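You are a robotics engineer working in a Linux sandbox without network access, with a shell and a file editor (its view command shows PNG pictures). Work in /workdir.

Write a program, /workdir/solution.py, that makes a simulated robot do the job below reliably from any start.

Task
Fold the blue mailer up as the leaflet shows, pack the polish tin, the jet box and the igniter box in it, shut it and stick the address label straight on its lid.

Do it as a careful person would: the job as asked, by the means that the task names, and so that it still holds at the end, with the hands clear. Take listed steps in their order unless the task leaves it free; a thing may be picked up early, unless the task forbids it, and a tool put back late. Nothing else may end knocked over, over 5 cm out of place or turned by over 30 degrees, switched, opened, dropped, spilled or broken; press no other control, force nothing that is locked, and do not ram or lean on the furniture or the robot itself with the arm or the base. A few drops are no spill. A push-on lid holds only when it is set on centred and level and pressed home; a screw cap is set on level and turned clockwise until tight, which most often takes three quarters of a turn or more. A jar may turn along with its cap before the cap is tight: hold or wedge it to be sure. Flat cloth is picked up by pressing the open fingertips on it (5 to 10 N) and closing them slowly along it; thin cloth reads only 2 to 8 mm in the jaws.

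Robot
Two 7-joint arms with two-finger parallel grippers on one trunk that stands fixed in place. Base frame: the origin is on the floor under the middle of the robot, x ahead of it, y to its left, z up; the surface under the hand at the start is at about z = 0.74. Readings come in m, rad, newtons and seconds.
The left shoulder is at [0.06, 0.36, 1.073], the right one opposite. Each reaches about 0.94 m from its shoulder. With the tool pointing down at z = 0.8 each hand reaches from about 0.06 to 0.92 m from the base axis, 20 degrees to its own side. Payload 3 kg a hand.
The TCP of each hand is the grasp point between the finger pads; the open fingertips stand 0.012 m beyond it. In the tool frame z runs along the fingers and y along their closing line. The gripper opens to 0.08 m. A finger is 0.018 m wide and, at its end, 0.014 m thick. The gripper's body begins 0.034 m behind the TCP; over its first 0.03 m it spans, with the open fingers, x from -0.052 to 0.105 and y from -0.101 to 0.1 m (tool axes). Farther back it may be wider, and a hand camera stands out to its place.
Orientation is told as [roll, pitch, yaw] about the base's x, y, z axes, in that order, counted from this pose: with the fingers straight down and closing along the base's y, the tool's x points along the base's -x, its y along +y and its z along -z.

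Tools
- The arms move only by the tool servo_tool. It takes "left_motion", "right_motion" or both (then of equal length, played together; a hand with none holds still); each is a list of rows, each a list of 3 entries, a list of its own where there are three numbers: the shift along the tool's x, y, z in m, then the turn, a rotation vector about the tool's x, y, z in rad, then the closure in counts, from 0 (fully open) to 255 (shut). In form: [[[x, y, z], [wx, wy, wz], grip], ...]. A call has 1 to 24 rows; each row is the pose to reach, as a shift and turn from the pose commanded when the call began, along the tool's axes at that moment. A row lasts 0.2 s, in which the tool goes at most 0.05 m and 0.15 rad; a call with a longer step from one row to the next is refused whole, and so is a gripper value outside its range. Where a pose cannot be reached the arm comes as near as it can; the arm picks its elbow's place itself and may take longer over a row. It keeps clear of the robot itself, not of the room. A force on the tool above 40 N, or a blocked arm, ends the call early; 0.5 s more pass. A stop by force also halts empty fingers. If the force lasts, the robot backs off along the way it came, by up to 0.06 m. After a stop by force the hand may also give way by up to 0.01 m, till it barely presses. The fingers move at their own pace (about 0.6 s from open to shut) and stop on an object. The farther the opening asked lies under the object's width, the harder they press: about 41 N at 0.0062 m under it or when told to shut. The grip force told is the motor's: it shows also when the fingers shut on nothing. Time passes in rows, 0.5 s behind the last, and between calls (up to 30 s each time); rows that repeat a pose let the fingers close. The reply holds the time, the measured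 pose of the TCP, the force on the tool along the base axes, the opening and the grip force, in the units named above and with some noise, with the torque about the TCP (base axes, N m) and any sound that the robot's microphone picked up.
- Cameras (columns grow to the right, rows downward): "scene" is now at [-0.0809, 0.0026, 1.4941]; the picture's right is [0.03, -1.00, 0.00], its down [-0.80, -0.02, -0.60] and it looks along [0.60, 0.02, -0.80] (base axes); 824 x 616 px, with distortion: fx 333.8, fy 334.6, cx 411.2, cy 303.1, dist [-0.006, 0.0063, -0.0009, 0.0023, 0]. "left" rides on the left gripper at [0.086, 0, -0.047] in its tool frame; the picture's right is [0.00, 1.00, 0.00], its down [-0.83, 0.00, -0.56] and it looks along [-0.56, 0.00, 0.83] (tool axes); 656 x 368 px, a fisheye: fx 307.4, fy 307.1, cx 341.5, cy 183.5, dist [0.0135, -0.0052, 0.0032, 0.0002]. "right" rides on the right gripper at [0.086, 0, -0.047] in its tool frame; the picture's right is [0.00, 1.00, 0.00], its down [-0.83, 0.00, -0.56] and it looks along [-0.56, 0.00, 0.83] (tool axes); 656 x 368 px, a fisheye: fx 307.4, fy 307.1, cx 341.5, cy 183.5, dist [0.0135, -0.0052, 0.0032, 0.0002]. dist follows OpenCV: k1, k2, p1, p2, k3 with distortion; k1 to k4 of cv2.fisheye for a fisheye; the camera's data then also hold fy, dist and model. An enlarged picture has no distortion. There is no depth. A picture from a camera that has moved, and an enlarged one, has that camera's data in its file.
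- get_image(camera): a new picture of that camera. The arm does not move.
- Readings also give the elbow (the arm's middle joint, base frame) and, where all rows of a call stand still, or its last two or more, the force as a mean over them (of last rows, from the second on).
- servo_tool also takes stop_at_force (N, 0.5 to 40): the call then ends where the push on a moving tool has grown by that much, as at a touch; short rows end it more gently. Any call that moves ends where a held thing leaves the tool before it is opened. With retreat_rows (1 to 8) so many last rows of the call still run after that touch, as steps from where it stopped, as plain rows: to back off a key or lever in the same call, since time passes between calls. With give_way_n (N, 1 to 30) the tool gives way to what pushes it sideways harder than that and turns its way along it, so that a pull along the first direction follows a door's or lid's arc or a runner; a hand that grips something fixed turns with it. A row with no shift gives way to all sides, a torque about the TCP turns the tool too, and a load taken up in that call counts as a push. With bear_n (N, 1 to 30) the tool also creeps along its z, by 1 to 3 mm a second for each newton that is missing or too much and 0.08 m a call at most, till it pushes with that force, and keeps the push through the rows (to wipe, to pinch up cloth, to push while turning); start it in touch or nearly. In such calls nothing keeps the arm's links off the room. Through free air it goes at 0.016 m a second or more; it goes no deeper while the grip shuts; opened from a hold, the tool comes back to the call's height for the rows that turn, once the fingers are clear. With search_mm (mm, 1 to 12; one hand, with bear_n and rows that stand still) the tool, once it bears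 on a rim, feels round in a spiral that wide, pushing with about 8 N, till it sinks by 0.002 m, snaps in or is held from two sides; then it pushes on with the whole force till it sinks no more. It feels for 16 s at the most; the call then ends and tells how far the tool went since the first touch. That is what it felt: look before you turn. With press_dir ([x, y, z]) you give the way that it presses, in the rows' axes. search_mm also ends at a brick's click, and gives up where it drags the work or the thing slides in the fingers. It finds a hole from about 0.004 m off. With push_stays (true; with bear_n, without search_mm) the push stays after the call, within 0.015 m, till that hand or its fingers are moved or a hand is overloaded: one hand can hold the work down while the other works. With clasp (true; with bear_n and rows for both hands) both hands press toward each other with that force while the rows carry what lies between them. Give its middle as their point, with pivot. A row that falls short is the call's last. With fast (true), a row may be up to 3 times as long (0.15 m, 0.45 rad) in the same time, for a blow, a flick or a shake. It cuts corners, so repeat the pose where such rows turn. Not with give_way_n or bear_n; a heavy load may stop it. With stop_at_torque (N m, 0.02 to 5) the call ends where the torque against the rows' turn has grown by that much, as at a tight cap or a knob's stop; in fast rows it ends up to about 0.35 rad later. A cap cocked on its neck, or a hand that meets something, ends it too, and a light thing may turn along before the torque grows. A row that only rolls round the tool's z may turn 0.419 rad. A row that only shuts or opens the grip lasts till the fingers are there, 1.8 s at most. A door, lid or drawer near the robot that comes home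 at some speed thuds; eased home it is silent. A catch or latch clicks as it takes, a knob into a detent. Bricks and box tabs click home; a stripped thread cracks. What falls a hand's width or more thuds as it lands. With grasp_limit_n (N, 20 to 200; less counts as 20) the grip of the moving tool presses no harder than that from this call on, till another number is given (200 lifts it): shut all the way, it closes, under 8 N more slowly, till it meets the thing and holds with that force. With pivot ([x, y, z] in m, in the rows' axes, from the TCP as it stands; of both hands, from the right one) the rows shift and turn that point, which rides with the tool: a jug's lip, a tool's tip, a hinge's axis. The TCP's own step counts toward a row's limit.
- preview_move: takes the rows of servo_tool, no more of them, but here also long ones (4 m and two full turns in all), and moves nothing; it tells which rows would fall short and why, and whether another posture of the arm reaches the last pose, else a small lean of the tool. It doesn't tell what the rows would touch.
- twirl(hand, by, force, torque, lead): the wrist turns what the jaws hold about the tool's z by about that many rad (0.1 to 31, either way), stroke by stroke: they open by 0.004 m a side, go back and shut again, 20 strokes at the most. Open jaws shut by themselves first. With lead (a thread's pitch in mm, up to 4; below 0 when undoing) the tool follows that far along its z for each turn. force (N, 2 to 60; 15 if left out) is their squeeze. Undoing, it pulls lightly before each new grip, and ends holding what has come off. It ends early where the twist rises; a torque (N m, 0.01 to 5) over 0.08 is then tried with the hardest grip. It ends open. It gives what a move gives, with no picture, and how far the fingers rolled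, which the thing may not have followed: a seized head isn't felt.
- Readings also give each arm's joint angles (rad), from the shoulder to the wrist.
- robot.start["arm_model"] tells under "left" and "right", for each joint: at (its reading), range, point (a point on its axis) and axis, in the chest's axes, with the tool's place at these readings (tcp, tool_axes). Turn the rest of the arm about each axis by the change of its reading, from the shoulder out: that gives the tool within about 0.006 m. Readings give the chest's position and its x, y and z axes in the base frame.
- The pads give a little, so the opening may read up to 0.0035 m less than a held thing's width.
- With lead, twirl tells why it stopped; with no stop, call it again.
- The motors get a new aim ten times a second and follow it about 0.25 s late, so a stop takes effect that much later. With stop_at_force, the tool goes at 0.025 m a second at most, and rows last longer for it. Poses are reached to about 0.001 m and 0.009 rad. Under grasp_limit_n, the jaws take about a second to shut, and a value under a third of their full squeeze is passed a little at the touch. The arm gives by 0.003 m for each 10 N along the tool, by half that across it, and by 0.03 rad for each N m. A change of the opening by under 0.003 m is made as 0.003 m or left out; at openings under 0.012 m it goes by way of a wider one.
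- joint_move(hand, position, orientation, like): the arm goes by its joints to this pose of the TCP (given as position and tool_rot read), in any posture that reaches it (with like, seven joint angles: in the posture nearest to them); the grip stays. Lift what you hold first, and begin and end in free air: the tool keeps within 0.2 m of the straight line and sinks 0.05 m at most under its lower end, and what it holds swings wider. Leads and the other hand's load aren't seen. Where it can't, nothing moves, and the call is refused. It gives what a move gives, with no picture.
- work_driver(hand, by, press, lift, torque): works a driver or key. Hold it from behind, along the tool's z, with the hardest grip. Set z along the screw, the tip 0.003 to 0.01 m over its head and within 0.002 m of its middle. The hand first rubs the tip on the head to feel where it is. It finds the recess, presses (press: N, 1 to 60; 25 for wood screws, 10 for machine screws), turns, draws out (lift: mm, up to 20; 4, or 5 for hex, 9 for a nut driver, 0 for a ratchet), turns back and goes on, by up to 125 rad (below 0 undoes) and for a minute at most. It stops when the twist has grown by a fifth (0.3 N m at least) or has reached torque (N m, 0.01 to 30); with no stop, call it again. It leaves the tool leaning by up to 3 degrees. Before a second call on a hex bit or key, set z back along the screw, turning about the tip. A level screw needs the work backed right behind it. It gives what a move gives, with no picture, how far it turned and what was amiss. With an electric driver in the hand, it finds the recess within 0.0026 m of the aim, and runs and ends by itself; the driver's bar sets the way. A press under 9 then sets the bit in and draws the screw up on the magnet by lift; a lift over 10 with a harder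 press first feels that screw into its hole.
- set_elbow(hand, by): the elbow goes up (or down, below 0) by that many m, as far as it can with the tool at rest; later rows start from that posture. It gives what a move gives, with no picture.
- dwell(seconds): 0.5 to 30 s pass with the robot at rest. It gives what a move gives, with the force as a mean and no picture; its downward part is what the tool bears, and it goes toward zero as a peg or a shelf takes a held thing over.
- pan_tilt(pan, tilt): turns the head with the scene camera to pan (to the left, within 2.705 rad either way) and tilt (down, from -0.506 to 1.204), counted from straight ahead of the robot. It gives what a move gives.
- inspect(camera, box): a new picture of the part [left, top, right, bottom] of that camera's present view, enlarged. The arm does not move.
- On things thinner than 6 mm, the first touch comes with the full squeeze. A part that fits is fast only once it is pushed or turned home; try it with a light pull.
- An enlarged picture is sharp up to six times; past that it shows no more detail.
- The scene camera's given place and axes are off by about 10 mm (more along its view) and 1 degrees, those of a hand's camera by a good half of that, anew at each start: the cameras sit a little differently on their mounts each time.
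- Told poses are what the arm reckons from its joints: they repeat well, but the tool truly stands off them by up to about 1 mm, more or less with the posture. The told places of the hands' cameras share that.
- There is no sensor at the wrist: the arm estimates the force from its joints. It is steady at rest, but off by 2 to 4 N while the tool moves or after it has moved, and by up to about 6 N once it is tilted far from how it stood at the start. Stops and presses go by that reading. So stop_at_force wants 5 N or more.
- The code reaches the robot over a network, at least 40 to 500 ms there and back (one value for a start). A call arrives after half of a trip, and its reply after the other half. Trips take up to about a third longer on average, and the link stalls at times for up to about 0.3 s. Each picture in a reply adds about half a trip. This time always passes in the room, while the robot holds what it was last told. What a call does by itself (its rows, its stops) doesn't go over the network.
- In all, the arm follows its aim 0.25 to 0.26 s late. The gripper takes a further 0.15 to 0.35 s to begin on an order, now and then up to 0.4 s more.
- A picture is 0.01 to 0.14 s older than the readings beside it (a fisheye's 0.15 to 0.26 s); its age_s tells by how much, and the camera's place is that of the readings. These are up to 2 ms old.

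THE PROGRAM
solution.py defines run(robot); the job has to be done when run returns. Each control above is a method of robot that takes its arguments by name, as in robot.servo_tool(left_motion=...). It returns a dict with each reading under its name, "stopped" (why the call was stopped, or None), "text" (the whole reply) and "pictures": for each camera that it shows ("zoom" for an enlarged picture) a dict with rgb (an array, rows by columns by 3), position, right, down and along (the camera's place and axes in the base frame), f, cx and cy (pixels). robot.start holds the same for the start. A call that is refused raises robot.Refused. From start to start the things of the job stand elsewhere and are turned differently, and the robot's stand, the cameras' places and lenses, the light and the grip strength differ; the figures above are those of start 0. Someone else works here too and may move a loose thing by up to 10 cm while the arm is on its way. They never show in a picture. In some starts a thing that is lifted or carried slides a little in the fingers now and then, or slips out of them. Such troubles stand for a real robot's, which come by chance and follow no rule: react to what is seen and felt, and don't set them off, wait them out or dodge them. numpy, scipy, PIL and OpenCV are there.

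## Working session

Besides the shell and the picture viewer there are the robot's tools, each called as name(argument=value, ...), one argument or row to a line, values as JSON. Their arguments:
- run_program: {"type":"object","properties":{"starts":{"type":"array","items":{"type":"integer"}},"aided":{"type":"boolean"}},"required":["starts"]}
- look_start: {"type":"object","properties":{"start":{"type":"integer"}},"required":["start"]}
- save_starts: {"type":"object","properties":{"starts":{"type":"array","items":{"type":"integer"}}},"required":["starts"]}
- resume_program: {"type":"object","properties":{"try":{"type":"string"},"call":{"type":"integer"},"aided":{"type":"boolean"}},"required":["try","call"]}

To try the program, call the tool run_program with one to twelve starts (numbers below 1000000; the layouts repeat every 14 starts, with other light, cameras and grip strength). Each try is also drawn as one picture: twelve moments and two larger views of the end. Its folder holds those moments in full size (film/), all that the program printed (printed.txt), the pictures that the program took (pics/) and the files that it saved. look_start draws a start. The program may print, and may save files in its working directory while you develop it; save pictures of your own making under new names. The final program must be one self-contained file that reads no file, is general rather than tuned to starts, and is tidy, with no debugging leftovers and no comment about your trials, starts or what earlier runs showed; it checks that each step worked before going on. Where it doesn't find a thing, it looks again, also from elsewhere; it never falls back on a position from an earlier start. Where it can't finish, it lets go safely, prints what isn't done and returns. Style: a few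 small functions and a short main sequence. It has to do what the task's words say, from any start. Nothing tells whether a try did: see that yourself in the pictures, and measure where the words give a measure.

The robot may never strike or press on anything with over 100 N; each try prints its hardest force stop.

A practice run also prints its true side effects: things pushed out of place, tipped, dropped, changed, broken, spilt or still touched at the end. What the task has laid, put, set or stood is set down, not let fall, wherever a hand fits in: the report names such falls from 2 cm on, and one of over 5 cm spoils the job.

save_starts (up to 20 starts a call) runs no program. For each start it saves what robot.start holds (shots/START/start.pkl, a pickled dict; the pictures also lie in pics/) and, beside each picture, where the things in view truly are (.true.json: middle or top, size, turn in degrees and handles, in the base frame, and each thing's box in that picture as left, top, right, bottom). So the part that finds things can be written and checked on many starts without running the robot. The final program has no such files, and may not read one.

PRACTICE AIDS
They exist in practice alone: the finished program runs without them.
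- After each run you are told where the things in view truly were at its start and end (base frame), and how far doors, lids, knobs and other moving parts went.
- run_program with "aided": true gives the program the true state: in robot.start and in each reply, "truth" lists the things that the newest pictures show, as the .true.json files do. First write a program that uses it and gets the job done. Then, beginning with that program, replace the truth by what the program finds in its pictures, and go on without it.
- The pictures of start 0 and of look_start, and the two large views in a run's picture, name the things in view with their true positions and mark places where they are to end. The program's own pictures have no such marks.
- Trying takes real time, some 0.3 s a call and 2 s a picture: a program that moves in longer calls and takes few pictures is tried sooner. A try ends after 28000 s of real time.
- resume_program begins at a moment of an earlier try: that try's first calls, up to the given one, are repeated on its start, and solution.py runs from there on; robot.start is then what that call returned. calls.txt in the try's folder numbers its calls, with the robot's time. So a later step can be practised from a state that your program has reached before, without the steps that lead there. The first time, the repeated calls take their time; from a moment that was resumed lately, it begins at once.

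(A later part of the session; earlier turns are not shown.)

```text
truly, parts that move: blue mailer right lid wing turns from 90 (shut) to 0 (open) degrees: 0 at the start, 0 to 172 on the way, 103.1 at the end; blue mailer tuck flap turns from 90 (shut) to 0 (open) degrees: -0 at the start, -1.6 to 109.1 on the way, 88.1 at the end; blue mailer right back ear turns from 90 (shut) to 0 (open) degrees: 0 at the start, -0.3 to 171.2 on the way, 89.6 at the end; blue mailer lid turns from 90 (shut) to 0 (open) degrees: -0 at the start, -1 to 91.5 on the way, 91.5 at the end; blue mailer back wall turns from 90 (shut) to 0 (open) degrees: -0 at the start, -0 to 91.2 on the way, 90.7 at the end; blue mailer right outer wall turns from 90 (shut) to 0 (open) degrees: 0 at the start, -0.1 to 90.4 on the way, 89.6 at the end; blue mailer right wall top turns from 90 (shut) to 0 (open) degrees: 0 at the start, -1 to 98.1 on the way, 87.5 at the end; blue mailer left inner wall turns from 90 (shut) to 0 (open) degrees: 0 at the start, 0 to 109.3 on the way, 90.7 at the end

 #0@0 (423 24 -6)  #1@18  STOP 30 ['raise_front:630'] row 6 (right hand): the force on t
Trouble: stopped in row 6 (right hand): the force on the tool passed its limit at 40 N (the readings are from after the stop); the commanded pose is now the measured one
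 (432 24 -5) ; (437 24 -4)  FW32; #2@61 (474 45 -7)  FW50 BW26; #3@88   BW62; #4@103   BW44 RBE93; #5@119   BW44 LBE93;
 #6@134   LFE-14 RFE-14 FW86; #7@148   FW85 LFE92; #8@164   FW85 RFE91; #9@180   BW89; #10@212 (474 9 -5) ;  STOP 237 ['squeeze_wall:830', '<genexpr>:838'] row 13 (right hand): the force on 
Trouble: stopped in row 13 (right hand): the force on the tool passed its limit at 40 N (the readings are from after the stop); the commanded pose is now the measured one
  RWT=0/70;   BW90; #11@275 (492 -0 2) ;  ;
 #12@312  ; #13@336  ; #14@359 #15@360  ; #16@377  ; #17@403 label [   1. -303.   76.] -14.9 err [ 0.1 -0.9  0.4] 0.4  ; label [ -3. -17.  67.] 2.4 err [-0.7 -0.5  2.6] -0.0The mailer is folded, packed, shut and labelled.

start 62: the program ran to its end; ended at 736 s after 384 calls; force stops 0; side effects: none; picture: runs/131_start62/film.png
truly, at the start (base frame, m): blue mailer middle [0.565, 0.017, 0.741], turned -89.0 degrees; polish tin middle [0.521, 0.29, 0.748], turned -174.0 degrees; blue mailer inside top [0.569, 0.017, 0.743], turned -89.0 degrees; jet box middle [0.571, 0.414, 0.757], turned 56.0 degrees; igniter box middle [0.651, 0.38, 0.757], turned -104.0 degrees; address label middle [0.644, -0.387, 0.815], turned -70.0 degrees; blue mailer right wall top middle [0.568, -0.148, 0.741], turned to 0.0 degrees (shut 90.0, open 0.0); blue mailer right inner wall middle [0.568, -0.182, 0.741], turned to 0.0 degrees (shut 90.0, open 0.0); blue mailer right outer wall middle [0.567, -0.113, 0.741], turned to 0.0 degrees (shut 90.0, open 0.0); blue mailer right front ear middle [0.475, -0.107, 0.741], turned to -0.0 degrees (shut 90.0, open 0.0); blue mailer left inner wall middle [0.563, 0.216, 0.741], turned to 0.0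 degrees (shut 90.0, open 0.0); blue mailer right back ear middle [0.659, -0.105, 0.741], turned to 0.0 degrees (shut 90.0, open 0.0); blue mailer left wall top middle [0.563, 0.182, 0.741], turned to 0.0 degrees (shut 90.0, open 0.0); blue mailer left front ear middle [0.472, 0.138, 0.741], turned to -0.0 degrees (shut 90.0, open 0.0); blue mailer left outer wall middle [0.564, 0.147, 0.741], turned to 0.0 degrees (shut 90.0, open 0.0); blue mailer front wall middle [0.473, 0.016, 0.741], turned to 0.0 degrees (shut 90.0, open 0.0)
truly, at the end (base frame, m): blue mailer middle [0.502, 0.001, 0.741], turned -89.0 degrees; polish tin middle [0.501, 0.042, 0.751], turned -144.0 degrees; blue mailer inside top [0.506, 0.001, 0.743], turned -89.0 degrees; jet box middle [0.501, -0.047, 0.751], turned -180.0 degrees; igniter box middle [0.501, -0.006, 0.751], turned 0.0 degrees; address label middle [0.502, -0.019, 0.804], turned -88.0 degrees; label feeder middle [0.677, -0.375, 0.777], turned -70.0 degrees; spares board middle [0.659, 0.378, 0.744], turned -100.0 degrees; blue mailer right wall top middle [0.503, -0.094, 0.805], turned to 88.6 degrees (shut 90.0, open 0.0); blue mailer left wall top middle [0.501, 0.096, 0.805], turned to 88.2 degrees (shut 90.0, open 0.0); blue mailer right front ear middle [0.469, -0.095, 0.772], turned to 89.5 degrees (shut 90.0, open 0.0); blue mailer right outer wall middle [0.503, -0.098, 0.773], turned to 89.6 degrees (shut 90.0, open 0.0); blue mailer left outer wall middle [0.501, 0.099, 0.773], turned to 89.6 degrees (shut 90.0, open 0.0); blue mailer left front ear middle [0.466, 0.095, 0.772], turned to 89.5 degrees (shut 90.0, open 0.0); blue mailer right inner wall middle [0.503, -0.091, 0.774], turned to 90.7 degrees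 (shut 90.0, open 0.0); blue mailer left inner wall middle [0.501, 0.092, 0.774], turned to 91.2 degrees (shut 90.0, open 0.0)
truly, parts that move: blue mailer right wall top turns from 90 (shut) to 0 (open) degrees: 0 at the start, -1 to 98.6 on the way, 88.6 at the end; blue mailer right inner wall turns from 90 (shut) to 0 (open) degrees: 0 at the start, 0 to 107.8 on the way, 90.7 at the end; blue mailer right outer wall turns from 90 (shut) to 0 (open) degrees: 0 at the start, 0 to 90.4 on the way, 89.6 at the end; blue mailer right front ear turns from 90 (shut) to 0 (open) degrees: -0 at the start, -34 to 169.5 on the way, 89.5 at the end; blue mailer left inner wall turns from 90 (shut) to 0 (open) degrees: 0 at the start, 0 to 107.4 on the way, 91.2 at the end; blue mailer right back ear turns from 90 (shut) to 0 (open) degrees: 0 at the start, -0.3 to 171.8 on the way, 89.6 at the end; blue mailer left wall top turns from 90 (shut) to 0 (open) degrees: 0 at the start, -0.4 to 93.4 on the way, 88.2 at the end; blue mailer left front ear turns from 90 (shut) to 0 (open) degrees: -0 at the start, -34 to 169.3 on the way, 89.5 at the end

 #0@0 (565 16 1)  #1@18   FW32; #2@37 (520 -1 2)  FW49 BW27; #3@63   BW62; #4@77   BW44 RBE90; #5@92   BW43 LBE92;
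 #6@107   LFE-13 RFE-14 FW86; #7@121   FW85 LFE92; #8@137   FW84 RFE91; #9@152   BW90; #10@181   BW90; #11@208 (503 -0 1) ;  ;
 #12@245  ; #13@269  ; #14@292 #15@293  ; #16@310  ; #17@337 label [ 135. -390.   77.] 18.9 err [-1.1 -0.1  1.9] -0.2  ; label [ -2. -18.  67.] 0.9 err [-1.4  0.6  3.4] -0.2The mailer is folded, packed, shut and labelled.

start 63: the program ran to its end; ended at 815 s after 416 calls; force stops 0; side effects: none; picture: runs/131_start63/film.png
truly, at the start (base frame, m): blue mailer middle [0.442, 0.02, 0.741], turned -90.0 degrees; polish tin middle [0.58, 0.407, 0.757], turned -80.0 degrees; blue mailer inside top [0.446, 0.02, 0.743], turned -90.0 degrees; jet box middle [0.391, 0.414, 0.757], turned 53.0 degrees; igniter box middle [0.501, 0.394, 0.757], turned -84.0 degrees; address label middle [0.51, -0.362, 0.815], turned -75.0 degrees; blue mailer right back ear middle [0.534, -0.102, 0.741], turned to 0.0 degrees (shut 90.0, open 0.0); blue mailer right lid wing middle [0.627, -0.09, 0.741], turned to 0.0 degrees (shut 90.0, open 0.0); blue mailer right outer wall middle [0.442, -0.11, 0.741], turned to 0.0 degrees (shut 90.0, open 0.0); blue mailer right wall top middle [0.442, -0.145, 0.741], turned to 0.0 degrees (shut 90.0, open 0.0); blue mailer back wall middle [0.535, 0.02, 0.741], turned to -0.0 degrees (shut 90.0, open 0.0); blue mailer lid middle [0.626, 0.02, 0.741], turned to -0.0 degrees (shut 90.0, open 0.0); blue mailer right inner wall middle [0.442, -0.179, 0.741], turned to 0.0 degrees (shut 90.0, open 0.0); label feeder middle [0.544, -0.353, 0.777], turned -75.0 degrees; blue mailer tuck flap middle [0.714, 0.02, 0.741], turned to -0.0 degrees (shut 90.0, open 0.0); blue mailer right front ear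 middle [0.35, -0.102, 0.741], turned to -0.0 degrees (shut 90.0, open 0.0)
truly, at the end (base frame, m): blue mailer middle [0.493, 0.001, 0.741], turned -89.0 degrees; polish tin middle [0.492, 0.045, 0.751], turned -49.0 degrees; blue mailer inside top [0.497, 0.001, 0.743], turned -89.0 degrees; jet box middle [0.492, -0.048, 0.751], turned -179.0 degrees; igniter box middle [0.494, -0.003, 0.751], turned 1.0 degrees; address label middle [0.498, -0.019, 0.804], turned -90.0 degrees; label feeder middle [0.544, -0.353, 0.777], turned -75.0 degrees; spares board middle [0.509, 0.395, 0.744], turned -80.0 degrees; blue mailer left wall top middle [0.491, 0.096, 0.805], turned to 89.1 degrees (shut 90.0, open 0.0); blue mailer right wall top middle [0.495, -0.094, 0.805], turned to 88.6 degrees (shut 90.0, open 0.0); blue mailer left outer wall middle [0.491, 0.099, 0.773], turned to 89.6 degrees (shut 90.0, open 0.0); blue mailer right outer wall middle [0.495, -0.098, 0.773], turned to 89.6 degrees (shut 90.0, open 0.0); blue mailer right front ear middle [0.461, -0.095, 0.772], turned to 89.5 degrees (shut 90.0, open 0.0); blue mailer left front ear middle [0.457, 0.095, 0.772], turned to 89.5 degrees (shut 90.0, open 0.0); blue mailer left inner wall middle [0.491, 0.092, 0.774], turned to 90.3 degrees (shut 90.0, open 0.0); blue mailer right inner wall middle [0.495, -0.09, 0.774], turned to 90.7 degrees (shut 90.0, open 0.0)
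truly, parts that move: blue mailer right back ear turns from 90 (shut) to 0 (open) degrees: 0 at the start, 0 to 171.7 on the way, 89.6 at the end; blue mailer right lid wing turns from 90 (shut) to 0 (open) degrees: 0 at the start, 0 to 172 on the way, 103.1 at the end; blue mailer right outer wall turns from 90 (shut) to 0 (open) degrees: 0 at the start, 0 to 90.3 on the way, 89.6 at the end; blue mailer right wall top turns from 90 (shut) to 0 (open) degrees: 0 at the start, -0.9 to 98.3 on the way, 88.6 at the end; blue mailer back wall turns from 90 (shut) to 0 (open) degrees: -0 at the start, -0 to 91.2 on the way, 90.7 at the end; blue mailer lid turns from 90 (shut) to 0 (open) degrees: -0 at the start, -0.7 to 91.5 on the way, 91.5 at the end; blue mailer right inner wall turns from 90 (shut) to 0 (open) degrees: 0 at the start, 0 to 103.7 on the way, 90.7 at the end; blue mailer tuck flap turns from 90 (shut) to 0 (open) degrees: -0 at the start, -1.2 to 110.2 on the way, 88.1 at the end

 #0@0 (443 20 -0)  #1@18   FW32; #2@37 (496 6 3)  FW51 BW26; #3@64   BW62; #4@78   BW44 RBE92; #5@93   BW44 LBE92;
 #6@108   LFE-16 RFE-16 FW87; #7@122   FW87 LFE90; #8@137   FW86 RFE91; #9@151   BW90; #10@180 (482 43 -3) ;   BW90; #11@215 (493 0 2) ;  ;
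 #12@252Trouble: the jet box slipped out
  ;  ; #13@301  ; #14@324 #15@325  ; #16@342  ; #17@369 label [   5. -363.   77.] 13.5 err [0.2 0.3 1.5] -0.1  ; label [  3. -20.  68.] -1.3 err [ 0.1 -0.4  3.3] -0.3The mailer is folded, packed, shut and labelled.

start 64: the program ran to its end; ended at 831 s after 437 calls; force stops 2, the hardest at 40 N; side effects: none; picture: runs/131_start64/film.png
truly, at the start (base frame, m): blue mailer middle [0.366, -0.165, 0.741], turned -91.0 degrees; polish tin middle [0.499, 0.216, 0.757], turned -106.0 degrees; blue mailer inside top [0.37, -0.165, 0.743], turned -91.0 degrees; jet box middle [0.342, 0.302, 0.757], turned -25.0 degrees; igniter box middle [0.422, 0.239, 0.757], turned -110.0 degrees; address label middle [0.431, -0.508, 0.815], turned -104.0 degrees; blue mailer right lid wing middle [0.55, -0.278, 0.741], turned to 0.0 degrees (shut 90.0, open 0.0); blue mailer right back ear middle [0.456, -0.289, 0.741], turned to 0.0 degrees (shut 90.0, open 0.0); label feeder middle [0.465, -0.517, 0.777], turned -104.0 degrees; blue mailer tuck flap middle [0.638, -0.169, 0.741], turned to -0.0 degrees (shut 90.0, open 0.0); blue mailer lid middle [0.55, -0.168, 0.741], turned to -0.0 degrees (shut 90.0, open 0.0); blue mailer back wall middle [0.459, -0.166, 0.741], turned to -0.0 degrees (shut 90.0, open 0.0); mailer leaflet middle [0.867, -0.156, 0.873], turned -93.0 degrees; blue mailer right wall top middle [0.364, -0.33, 0.741], turned to 0.0 degrees (shut 90.0, open 0.0); blue mailer right inner wall middle [0.363, -0.364, 0.741], turned to 0.0 degrees (shut 90.0, open 0.0); blue mailer right outer wall middle [0.364, -0.295, 0.741], turned to 0.0 degrees (shut 90.0, open 0.0)
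truly, at the end (base frame, m): blue mailer middle [0.488, 0.0, 0.741], turned -88.0 degrees; polish tin middle [0.487, 0.041, 0.751], turned -76.0 degrees; blue mailer inside top [0.492, 0.0, 0.743], turned -88.0 degrees; jet box middle [0.488, -0.048, 0.751], turned 4.0 degrees; igniter box middle [0.486, -0.008, 0.751], turned 2.0 degrees; address label middle [0.49, -0.019, 0.804], turned -88.0 degrees; label feeder middle [0.465, -0.517, 0.777], turned -104.0 degrees; spares board middle [0.429, 0.236, 0.744], turned -106.0 degrees; blue mailer left wall top middle [0.485, 0.095, 0.805], turned to 81.2 degrees (shut 90.0, open 0.0); blue mailer right wall top middle [0.491, -0.095, 0.805], turned to 88.2 degrees (shut 90.0, open 0.0); blue mailer right outer wall middle [0.491, -0.098, 0.773], turned to 89.6 degrees (shut 90.0, open 0.0); blue mailer left outer wall middle [0.485, 0.099, 0.773], turned to 89.6 degrees (shut 90.0, open 0.0); blue mailer right front ear middle [0.457, -0.096, 0.772], turned to 89.5 degrees (shut 90.0, open 0.0); blue mailer left front ear middle [0.451, 0.094, 0.772], turned to 89.5 degrees (shut 90.0, open 0.0); blue mailer left inner wall middle [0.486, 0.092, 0.775], turned to 98.1 degrees (shut 90.0, open 0.0); blue mailer right inner wall middle [0.491, -0.091, 0.774], turned to 91.2 degrees (shut 90.0, open 0.0)
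truly, parts that move: blue mailer right lid wing turns from 90 (shut) to 0 (open) degrees: 0 at the start, 0 to 172 on the way, 103.1 at the end; blue mailer right back ear turns from 90 (shut) to 0 (open) degrees: 0 at the start, -0.1 to 170.9 on the way, 89.5 at the end; blue mailer tuck flap turns from 90 (shut) to 0 (open) degrees: -0 at the start, -1.7 to 111.5 on the way, 88.1 at the end; blue mailer lid turns from 90 (shut) to 0 (open) degrees: -0 at the start, -0.3 to 91.5 on the way, 91.5 at the end; blue mailer back wall turns from 90 (shut) to 0 (open) degrees: -0 at the start, -0 to 91.2 on the way, 90.7 at the end; blue mailer right wall top turns from 90 (shut) to 0 (open) degrees: 0 at the start, -0.8 to 98.3 on the way, 88.2 at the end; blue mailer right inner wall turns from 90 (shut) to 0 (open) degrees: 0 at the start, 0 to 104.2 on the way, 91.2 at the end; blue mailer right outer wall turns from 90 (shut) to 0 (open) degrees: 0 at the start, 0 to 90.4 on the way, 89.6 at the end

 #0@0 (366 -165 -1)  #1@18  STOP 29 ['raise_front:628'] row 14 (right hand): the force on 
Trouble: stopped in row 14 (right hand): the force on the tool passed its limit at 40 N (the readings are from after the stop); the commanded pose is now the measured one
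  ;  STOP 49 ['raise_front:625'] row 8 (left hand): the force on th
Trouble: stopped in row 8 (left hand): the force on the tool passed its limit at 40 N (the readings are from after the stop); the commanded pose is now the measured one
  ;   FW33; #2@80 (463 -102 -2)  FW50 BW26; #3@106   BW61; #4@120   BW43 RBE89; #5@135   BW44 LBE84;
 #6@150   LFE-9 RFE-9 FW84; #7@164   FW84 LFE91; #8@179   FW85 RFE92; #9@194   BW90; #10@223 (492 -32 2) ;   BW90; #11@261  ;
 #12@286  ; #13@310  ; #14@333 (492 0 2) LWT=90/81; #15@346  LWT=90/81; #16@363  LWT=90/81 LIW=90/98; #17@390 label [ -75. -507.   76.] -15.7 err [-1.  -0.   1.4] 0.1  LWT=90/81 LIW=90/98; label [  0. -19.  67.] 0.2 err [-0.5  0.1  3.5] -0.2The mailer is folded, packed, shut and labelled.

start 69: the program ran to its end; ended at 833 s after 386 calls; force stops 0; side effects: none; picture: runs/131_start69/film.png
truly, at the start (base frame, m): blue mailer middle [0.572, 0.024, 0.741], turned -91.0 degrees; polish tin middle [0.691, 0.408, 0.757], turned -75.0 degrees; blue mailer inside top [0.576, 0.024, 0.743], turned -91.0 degrees; jet box middle [0.549, 0.408, 0.757], turned -84.0 degrees; igniter box middle [0.613, 0.388, 0.757], turned -79.0 degrees; address label middle [0.66, -0.385, 0.815], turned -76.0 degrees; blue mailer right back ear middle [0.662, -0.1, 0.741], turned to 0.0 degrees (shut 90.0, open 0.0); blue mailer right wall top middle [0.569, -0.141, 0.741], turned to 0.0 degrees (shut 90.0, open 0.0); blue mailer right inner wall middle [0.569, -0.175, 0.741], turned to 0.0 degrees (shut 90.0, open 0.0); blue mailer right outer wall middle [0.57, -0.106, 0.741], turned to 0.0 degrees (shut 90.0, open 0.0); blue mailer right lid wing middle [0.756, -0.09, 0.741], turned to 0.0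 degrees (shut 90.0, open 0.0); blue mailer back wall middle [0.666, 0.022, 0.741], turned to -0.0 degrees (shut 90.0, open 0.0); blue mailer right front ear middle [0.478, -0.096, 0.741], turned to -0.0 degrees (shut 90.0, open 0.0); label feeder middle [0.695, -0.377, 0.777], turned -76.0 degrees; blue mailer lid middle [0.757, 0.021, 0.741], turned to -0.0 degrees (shut 90.0, open 0.0); spares board middle [0.621, 0.39, 0.744], turned -75.0 degrees
truly, at the end (base frame, m): blue mailer middle [0.5, 0.001, 0.741], turned -90.0 degrees; polish tin middle [0.499, 0.042, 0.751], turned -46.0 degrees; blue mailer inside top [0.504, 0.001, 0.743], turned -90.0 degrees; jet box middle [0.502, -0.045, 0.751], turned 0.0 degrees; igniter box middle [0.501, -0.004, 0.751], turned 0.0 degrees; address label middle [0.503, -0.018, 0.804], turned -91.0 degrees; spares board middle [0.621, 0.39, 0.744], turned -75.0 degrees; label feeder middle [0.695, -0.377, 0.777], turned -76.0 degrees; blue mailer left wall top middle [0.499, 0.096, 0.805], turned to 86.9 degrees (shut 90.0, open 0.0); blue mailer right wall top middle [0.501, -0.094, 0.805], turned to 89.2 degrees (shut 90.0, open 0.0); blue mailer left outer wall middle [0.499, 0.1, 0.773], turned to 89.6 degrees (shut 90.0, open 0.0); blue mailer right outer wall middle [0.501, -0.097, 0.773], turned to 89.6 degrees (shut 90.0, open 0.0); blue mailer left front ear middle [0.465, 0.096, 0.772], turned to 89.5 degrees (shut 90.0, open 0.0); blue mailer right front ear middle [0.466, -0.094, 0.772], turned to 89.5 degrees (shut 90.0, open 0.0); blue mailer left inner wall middle [0.499, 0.093, 0.774], turned to 92.4 degrees (shut 90.0, open 0.0); blue mailer right inner wall middle [0.5, -0.09, 0.774], turned to 90.1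 degrees (shut 90.0, open 0.0)
truly, parts that move: blue mailer right back ear turns from 90 (shut) to 0 (open) degrees: 0 at the start, -0.3 to 171.3 on the way, 89.6 at the end; blue mailer right wall top turns from 90 (shut) to 0 (open) degrees: 0 at the start, -1 to 98 on the way, 89.2 at the end; blue mailer right inner wall turns from 90 (shut) to 0 (open) degrees: 0 at the start, 0 to 110.1 on the way, 90.1 at the end; blue mailer right outer wall turns from 90 (shut) to 0 (open) degrees: 0 at the start, 0 to 90 on the way, 89.6 at the end; blue mailer right lid wing turns from 90 (shut) to 0 (open) degrees: 0 at the start, 0 to 172 on the way, 103.1 at the end; blue mailer back wall turns from 90 (shut) to 0 (open) degrees: -0 at the start, -0 to 91.2 on the way, 90.7 at the end; blue mailer right front ear turns from 90 (shut) to 0 (open) degrees: -0 at the start, -38.9 to 169.5 on the way, 89.5 at the end; blue mailer lid turns from 90 (shut) to 0 (open) degrees: -0 at the start, -0.8 to 91.5 on the way, 91.5 at the end

 #0@0 (573 23 -1)  #1@18   FW33; #2@37 (517 -2 1)  FW51 BW27; #3@63   BW62; #4@77   BW45 RBE91; #5@92   BW44 LBE94;
 #6@107   LFE-16 RFE-16 FW87; #7@121   FW86 LFE93; #8@136   FW85 RFE91; #9@150   BW90; #10@180   BW90; #11@208 (503 -1 0) ;  ;
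 #12@245  ; #13@269  ; #14@292 #15@293  ; #16@310  ; #17@338 label [ 155. -387.   76.] 13.9 err [-0.7 -0.9  0.9] 0.3  ; label [  0. -19.  68.] -1.1 err [-1.9 -0.9  3.1] 0.1The mailer is folded, packed, shut and labelled.
```

```bash
cd /workdir && wc -l src/* && cat src/1geo.py src/2see.py src/3things.py
```

```text
  104 src/1geo.py
  162 src/2see.py
   65 src/3things.py
   95 src/4arms.py
  148 src/5job.py
  299 src/6fold.py
  236 src/7pack.py
   58 src/8main.py
 1167 total
"""Folds the blue mailer, packs it, shuts it and labels it.

Lengths are in mm and angles in degrees. A thing's own frame has u ahead, v to the left and z up; a hand is also the sign
of its side. The hinges of the mailer are named as its panels, and count from 0 in the flat blank.
"""
import contextlib
import itertools
import re
from collections import namedtuple

import cv2
import numpy as np
from scipy.optimize import minimize
from scipy.spatial.transform import Rotation

LEFT, RIGHT = 1, -1
NAME = {LEFT: 'left', RIGHT: 'right'}
DOWN = np.diag([-1., 1., -1.])
UP = np.array([0., 0., 1.])
TABLE = 740
TIP = (0, 0, 12)
LENS = (86, 0, -47)
SIGHT = (-.56, 0, .83)
POSTURE = [0, -.47, 0, 2.58, 0, 1.04, 0]


class Trouble(Exception):
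    """A step did not work."""


def require(condition, trouble):
    if not condition:
        raise Trouble(trouble)


# ---------------------------------------------------------------- geometry

def sin(degrees):
    return np.sin(np.radians(degrees))


def cos(degrees):
    return np.cos(np.radians(degrees))


def turn(axis, degrees):
    c, s, i = cos(degrees), sin(degrees), 'xyz'.index(axis)
    return np.roll([[1, 0, 0], [0, c, -s], [0, s, c]], (i, i), (0, 1))


def aim(yaw=0, lean=0, roll=0):
    """Tool axes: at yaw 0 the camera is on the robot's side, lean raises the camera, roll tips the closing line."""
    return turn('z', yaw) @ turn('y', lean) @ turn('x', roll) @ DOWN


class Frame:
    def __init__(self, origin, axes):
        self.origin, self.axes = np.array(origin, float), axes

    def out(self, points):
        return self.origin + np.asarray(points, float) @ self.axes.T

    def into(self, points):
        return (np.asarray(points, float) - self.origin) @ self.axes

    def turned(self, about, axis, degrees):
        axes = self.axes @ turn(axis, degrees)
        return Frame(self.out(about) - axes @ about, axes)

    def pose(self, place, tool, point=TIP, gap=None):
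        """The hand's pose that brings a point of the tool to a place in this frame; without a gap the jaws stay as they are."""
        return self.out(np.asarray(place, float) - tool @ point), self.axes @ tool, gap

    def carry(self, goal, pose):
        """Where a hand's pose goes when this frame is taken to the goal."""
        return goal.out(self.into(pose[0])), goal.axes @ self.axes.T @ pose[1], pose[2]


def frame(state):
    axes = turn('z', state['yaw']) @ turn('y', state.get('pitch', 0)) @ turn('x', state.get('roll', 0))
    return Frame([state[k] for k in 'xyz'], axes)


def swing(hinge, out, radius, angle):
    """The point of a panel at a radius from its level hinge; out is the way that the panel points when it lies flat."""
    return np.array([*(np.array(hinge) + np.array(out) * radius * cos(angle)), radius * sin(angle)])


def lowest(tool, gap=0):
    """The point of the fingertips that meets a level surface first."""
    dip = np.sign(np.round(tool[2, :2], 2))
    return np.array([-9 * dip[0], -(gap / 2 + 14) * dip[1], 12])


def behind(point, push, tool):
    """Where the middle of a fingertip is that pushes a point of the card this way."""
    return point - np.array(push) * (1.5 + np.abs(push @ tool[:, :2]) @ (9, 7))


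def finger(side, gap):
    """The middle of one fingertip."""
    return 0, side * (gap / 2 + 7), 12


# ---------------------------------------------------------------- seeing

MOUNTS = {(camera, i): 10 if i < 3 else 1 for camera in ('scene', 'left', 'right') for i in range(6)}


class View:
    """A picture and its camera. A state holds each camera's mounting error under (camera, 0..5)."""

    def __init__(self, picture, camera, white=1):
        self.picture, self.camera = picture, camera
        self.rgb = cv2.GaussianBlur((picture['rgb'] / white).astype(np.float32), (0, 0), .7)
        self.told = Frame(np.array(picture['position']) * 1000, np.column_stack([picture[k] for k in ('right', 'down', 'along')]))

    def eye(self, state):
        error = [state.get((self.camera, i), 0.) for i in range(6)]
        return Frame(self.told.out(error[:3]), self.told.axes @ Rotation.from_rotvec(np.radians(error[3:])).as_matrix())

    def project(self, state, points):
        p, lens = self.eye(state).into(points), self.picture
        flat, k = p[..., :2] / np.maximum(p[..., 2:], 1), lens.get('dist', np.zeros(5))
        q = (flat ** 2).sum(-1, keepdims=True) + 1e-12
        if lens.get('model') == 'fisheye':
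            angle = np.arctan(np.sqrt(q))
            flat = flat * angle * np.polyval([*k[::-1], 1], angle ** 2) / np.sqrt(q)
        else:
            skew = np.array([k[3], k[2]])
            flat = flat * (1 + k[0] * q + k[1] * q * q + 2 * (flat @ skew)[..., None]) + skew * q
        return flat * [lens['f'], lens.get('fy', lens['f'])] + [lens['cx'], lens['cy']]

    def colours(self, pixels):
        return cv2.remap(self.rgb, pixels.astype(np.float32), None, cv2.INTER_LINEAR, borderValue=(np.nan,) * 3)


class Shape:
    """A thing of one colour, as a tree of convex panels: name -> (parent, hinge's middle, way out, corners, cut edges).

    Where the tint only tells the thing from its border, core is a colour that it has to show as well.
    """

    def __init__(self, panels, tint, size, thickness=0, fold=0, band=5, core=None):
        self.panels, self.tint, self.size, self.half, self.fold, self.band = panels, tint, size, thickness / 2, fold, band
        self.core, self.sides, rows = core, [], []
        for i, (_, _, _, corners, cut) in enumerate(panels.values()):
            a = np.array(corners, float)
            along = np.roll(a, -1, 0) - a
            outward = along[:, ::-1] * [1, -1] / np.hypot(*along.T)[:, None]
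            outward *= np.sign(((a - a.mean(0)) * outward).sum(1))[:, None]
            self.sides.append((outward, (a * outward).sum(1)))
            for j, count in enumerate(np.ceil(np.hypot(*along.T) / (2 + self.half))):
                rows += [(i, j in cut, *(a[j] + along[j] * k / count), 0, *outward[j], 0) for k in np.arange(.5, count)]
        rows = np.array(rows)
        self.owner, self.cut, self.points, self.outward = rows[:, 0].astype(int), rows[:, 1] > 0, rows[:, 2:5], rows[:, 5:]

    def frames(self, state):
        found = {None: frame(state)}
        for name, (parent, hinge, way, _, _) in self.panels.items():
            axes = found[parent].axes @ turn('z', way) @ turn('y', -state.get(name, self.fold if parent else 0))
            found[name] = Frame(found[parent].out((*hinge, 0 if parent else self.half)), axes)
        return list(found.values())[1:]

    def edges(self, state, eye):
        """Points along the edges of the faces that are turned to the eye, and at each the ways out of the face and along its edge."""
        frames = self.frames(state)
        origins, axes = np.array([f.origin for f in frames]), np.array([f.axes for f in frames])
        origins += axes[..., 2] * self.half * np.sign(((eye - origins) * axes[..., 2]).sum(1))[:, None]
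        spun = lambda vectors: np.einsum('nij,nj->ni', axes[self.owner], vectors)
        return origins[self.owner] + spun(self.points), spun(self.outward), spun(np.cross(UP, self.outward))

    def depth(self, state, eye, points):
        """How far behind each point the eye's ray meets the thing first."""
        nearest = np.full(len(points), np.inf)
        for panel, (outward, limit) in zip(self.frames(state), self.sides):
            start, rays = panel.into(eye), (points - eye) @ panel.axes
            share = (np.sign(start[2]) * self.half - start[2]) / (rays[:, 2] + 1e-9)
            inside = ((start[:2] + share[:, None] * rays[:, :2]) @ outward.T <= limit).all(1) & (share > 0)
            nearest[inside] = np.minimum(nearest, share)[inside]
        return (nearest - 1) * np.linalg.norm(points - eye, axis=1)

    def outline(self, state, eye):
        """The edges, and which of them show from the eye as a border of the thing's colour."""
        points, outward, along = self.edges(state, eye)
        rim = self.cut & ((self.half == 0) | (((eye - points) * outward).sum(1) > .3 * np.linalg.norm(eye - points, axis=1)))
        free = np.isinf(self.depth(state, eye, points + outward * (1 + self.half)))
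        return points, outward, along, (rim | free) & (self.depth(state, eye, points) > -2)


def match(shape, view, state, reach):
    """For the edge points that should show: their index, the picture's normal there, and the nearest border of the colour."""
    points, outward, along, shown = shape.outline(state, view.eye(state).origin)
    pixels = view.project(state, points)
    normal = view.project(state, points + outward) - pixels
    tangent = view.project(state, points + along) - pixels
    across = tangent[:, ::-1] * [1, -1] / (np.hypot(*tangent.T)[:, None] + 1e-9)
    across *= np.sign((across * normal).sum(1))[:, None]
    steps = np.arange(-reach - 2, reach + 2.1, .5)
    tint = shape.tint(view.colours(pixels[:, None] + across[:, None] * steps[:, None]))
    shown &= np.isfinite(tint[:, len(steps) // 2])
    border = (tint[:, 4:-5] > 0) & (tint[:, 5:-4] <= 0) & (tint[:, :-9] > 0)
    nearest = np.where(border, np.abs(steps[4:-5] + .25), np.inf).argmin(1)
    window = nearest[:, None] + np.arange(9)
    fall = np.nan_to_num(np.take_along_axis(-np.diff(tint), window, 1)).clip(0) ** 2 + 1e-12
    offset = np.where(border.any(1), (fall * (steps[window] + .25)).sum(1) / fall.sum(1), np.nan)
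    return np.flatnonzero(shown), across[shown], (pixels + across * offset[:, None])[shown], offset[shown]


def fit(shape, views, start, spread, reaches=(16, 8, 8, 4, 4, 3)):
    """Varies the entries named in spread, held toward start by those spreads, till the edges lie on those in the views."""
    names, scale, change = list(spread), np.array(list(spread.values()), float), np.zeros(len(spread))
    varied = lambda change: {**start, **{n: start.get(n, 0) + d for n, d in zip(names, change * scale)}}
    for reach in reaches:
        found = [[a[np.isfinite(m[3])] for a in m] for m in (match(shape, view, varied(change), reach) for view in views)]

        def misses(change):
            state = varied(change)
            return np.concatenate([((view.project(state, shape.edges(state, view.eye(state).origin)[0][index]) - border) * across).sum(1)
                                   for view, (index, across, border, _) in zip(views, found)])
        miss = misses(change)
        slope = np.column_stack([(misses(change + step) - miss) / 1e-3 for step in np.eye(len(names)) * 1e-3])
        step = np.zeros(len(names))
        for width in reach / np.array([1, 2, 3, 4, 4]):
            weighted = slope.T / (1 + ((miss + slope @ step) / width) ** 2) ** 2 / width ** 2 / 3
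            step = -np.linalg.solve(weighted @ slope + np.eye(len(names)), weighted @ miss + change)
        change = change + step
    return varied(change)


def support(shape, view, state):
    """The share of the edge points that should show which lie on a border of the colour."""
    offset = match(shape, view, state, 2)[3]
    return np.isfinite(offset).sum() / max(len(offset), 1)


def ground(centre, half, cell):
    """A level square grid of points around a centre."""
    ticks = np.arange(-(half // cell), half // cell + 1) * cell
    return np.stack([*np.meshgrid(ticks, ticks, indexing='ij'), np.zeros((len(ticks),) * 2)], -1) + centre


def table_colour(view):
    """The table is the commonest light colour in front of the robot; all colours are measured against it."""
    seen = view.colours(view.project({}, ground((0, 0, 0), 500, 20) * [.4, 1, 1] + (620, 0, TABLE))).reshape(-1, 3)
    low, high = np.nanpercentile(seen[:, 0], [60, 85])
    return np.median(seen[(seen[:, 0] >= low) & (seen[:, 0] <= high)], 0)


def search(shape, view, state, radius, yaws):
    """The place and turn within a radius where the thing's silhouette covers its colour best, and a score up to 1."""
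    centre, eye, best = frame(state).origin, view.eye(state).origin, (-1, state)
    size, cell = shape.size, 1.5 + 2 * shape.half
    colours, patch = view.colours(view.project(state, ground(centre, radius + size, cell))), ground(centre, size, cell)
    cover = lambda measure, weights: cv2.matchTemplate((measure(colours) > 0).astype(np.float32), weights, cv2.TM_CCORR)
    for yaw in yaws:
        inside = np.isfinite(shape.depth({**state, 'yaw': yaw}, eye, patch.reshape(-1, 3))).reshape(patch.shape[:2]).astype(np.float32)
        band = cv2.dilate(inside, cv2.getStructuringElement(cv2.MORPH_ELLIPSE, (shape.band,) * 2)) - inside
        scores = cover(shape.tint, inside / inside.sum() - band / band.sum())
        if shape.core:
            scores *= cover(shape.core, inside / inside.sum()) > .35
        x, y = centre[:2] + (np.array(np.unravel_index(scores.argmax(), scores.shape)) - (len(scores) - 1) / 2) * cell
        best = max(best, (scores.max(), {**state, 'x': x, 'y': y, 'yaw': yaw}), key=lambda pair: pair[0])
    return best[1], best[0]


def tint(*rules):
    """A measure that is positive where, for each rule, the weighted red, green and blue pass its last number."""
    rules = np.array(rules, np.float32)
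    return lambda rgb: (rgb @ rules[:, :3].T - rules[:, 3]).min(-1)


def oblong(length, half_width, start=0):
    return [(start, -half_width), (length, -half_width), (length, half_width), (start, half_width)]


def mailer_panels():
    ear = [(0, -28.5), (4, -29), (54.5, -29), (58, -25.5), (58, 13.7), (32, 27), (0, 28.7)]
    wing = [(0, 3.2), (10, 4.6), (20, 10), (39, 27), (54.5, 53), (54.5, 94.3), (0, 113.8)]
    flap = [(0, -83), (40, -83), (51.7, -76), (57.2, -62), (57.2, 62), (51.7, 76), (40, 83), (0, 83)]
    inner = [(0, -59.3), (61.3, -56.5), (61.3, 56.5), (0, 59.3)]
    flipped = lambda corners, sign: [(t, sign * w) for t, w in corners]
    panels = {'base': (None, (0, 0), 0, oblong(61.5, 98, -61.5), []),
              'front wall': ('base', (-61.5, 0), 180, oblong(62.9, 96.5), [1]),
              'back wall': ('base', (61.5, 0), 0, oblong(63, 96.5), []),
              'lid': ('back wall', (63, 0), 0, oblong(119.6, 88.5), []),
              'tuck flap': ('lid', (119.6, 0), 0, flap, range(7))}
    for h, side in NAME.items():
        panels.update({f'{side} front ear': ('front wall', (32.2, -h * 95), -h * 90, flipped(ear, h), range(6)),
                       f'{side} back ear': ('back wall', (32.2, h * 95), h * 90, flipped(ear, -h), range(6)),
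                       f'{side} wing': ('lid', (0, h * 87), h * 90, flipped(wing, -h), range(6)),
                       f'{side} wall': ('base', (0, h * 98.3), h * 90, oblong(63.1, 63.5), [0, 2]),
                       f'{side} wall top': (f'{side} wall', (63.1, 0), 0, oblong(6.8, 59.5), [0, 2]),
                       f'{side} inner wall': (f'{side} wall top', (6.8, 0), 0, inner, range(3))})
    return panels


def sheet_panels(corners):
    return {'top': (None, (0, 0), 0, corners, range(len(corners)))}


def block_panels(corners, height):
    panels = {'top': (None, (0, 0), 0, corners, [])}
    for i, (a, b) in enumerate(zip(np.array(corners), np.roll(corners, -1, 0))):
        panels[i] = ('top', (a + b) / 2, np.degrees(np.arctan2(*(a + b)[::-1])), oblong(height, np.linalg.norm(b - a) / 2), [])
    return panels


def disc(radius, step):
    return [(radius * cos(a), radius * sin(a)) for a in range(0, 360, step)]


MAILER = Shape(mailer_panels(), tint((-.55, -.5, 1, .06)), 330, thickness=3)
LABEL = Shape(sheet_panels(oblong(47.5, 35, -47.5)), tint((1, 0, 0, 1)), 75, band=11)
TIN = Shape(sheet_panels(disc(24, 15)), lambda rgb: rgb[..., 2] - .85 * rgb[..., :2].min(-1), 40, core=tint((-1, 0, 1, 0), (0, -1, 1, 0)))
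UPTURNED_TIN = Shape(block_panels(disc(27, 30), 17), tint((1, -1, 0, 0), (0, 1, -1.6, .02)), 50, fold=-90, band=9)
JETS = Shape(block_panels(oblong(28, 20, -28), 17), tint((-1, .73, 0, .01), (0, 1, -1, 0)), 60, fold=-90, band=9)
IGNITER = Shape(block_panels(oblong(42.5, 16, -42.5), 17), tint((1, -.95, -.95, .03), (0, -3.5, 5, 0)), 70, fold=-90)

# half length, half width, about how high the top is over the table, and the least score of a true sighting
Thing = namedtuple('Thing', 'shapes length width height score')
THINGS = {'polish tin': Thing([TIN, UPTURNED_TIN], 27, 27, 23, .5), 'jet box': Thing([JETS], 28, 20, 23, .35),
          'igniter box': Thing([IGNITER], 42.5, 16, 25, .3), 'label': Thing([LABEL], 47.5, 35, 75, .64)}
# an item's place across the mailer, the roll of the hand that puts it there, and a colour that it shows from any side
ITEMS = {'polish tin': (39, 12, tint((1, 0, -1.3, .04))), 'jet box': (-45, -12, JETS.tint), 'igniter box': (-6, 0, IGNITER.tint)}

# The room (u from, u to, v from, v to) that the mailer and the hands need while it is open, half folded, packed and shut.
ROOM_OPEN = [(-85, 60, -298, 0), (-85, 76, -243, 243), (0, 172, -233, 165), (0, 240, -152, 152), (0, 312, -95, 95)]
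ROOM_HALF = [(-85, 76, -243, 112), (-58, 8, -378, 0), (0, 130, -170, 170)]
ROOM_PACK = [(-75, 85, -112, 112), (50, 75, -145, 145)]
ROOM_SHUT = [(-75, 130, -200, 112), (40, 145, -262, 100)]
```

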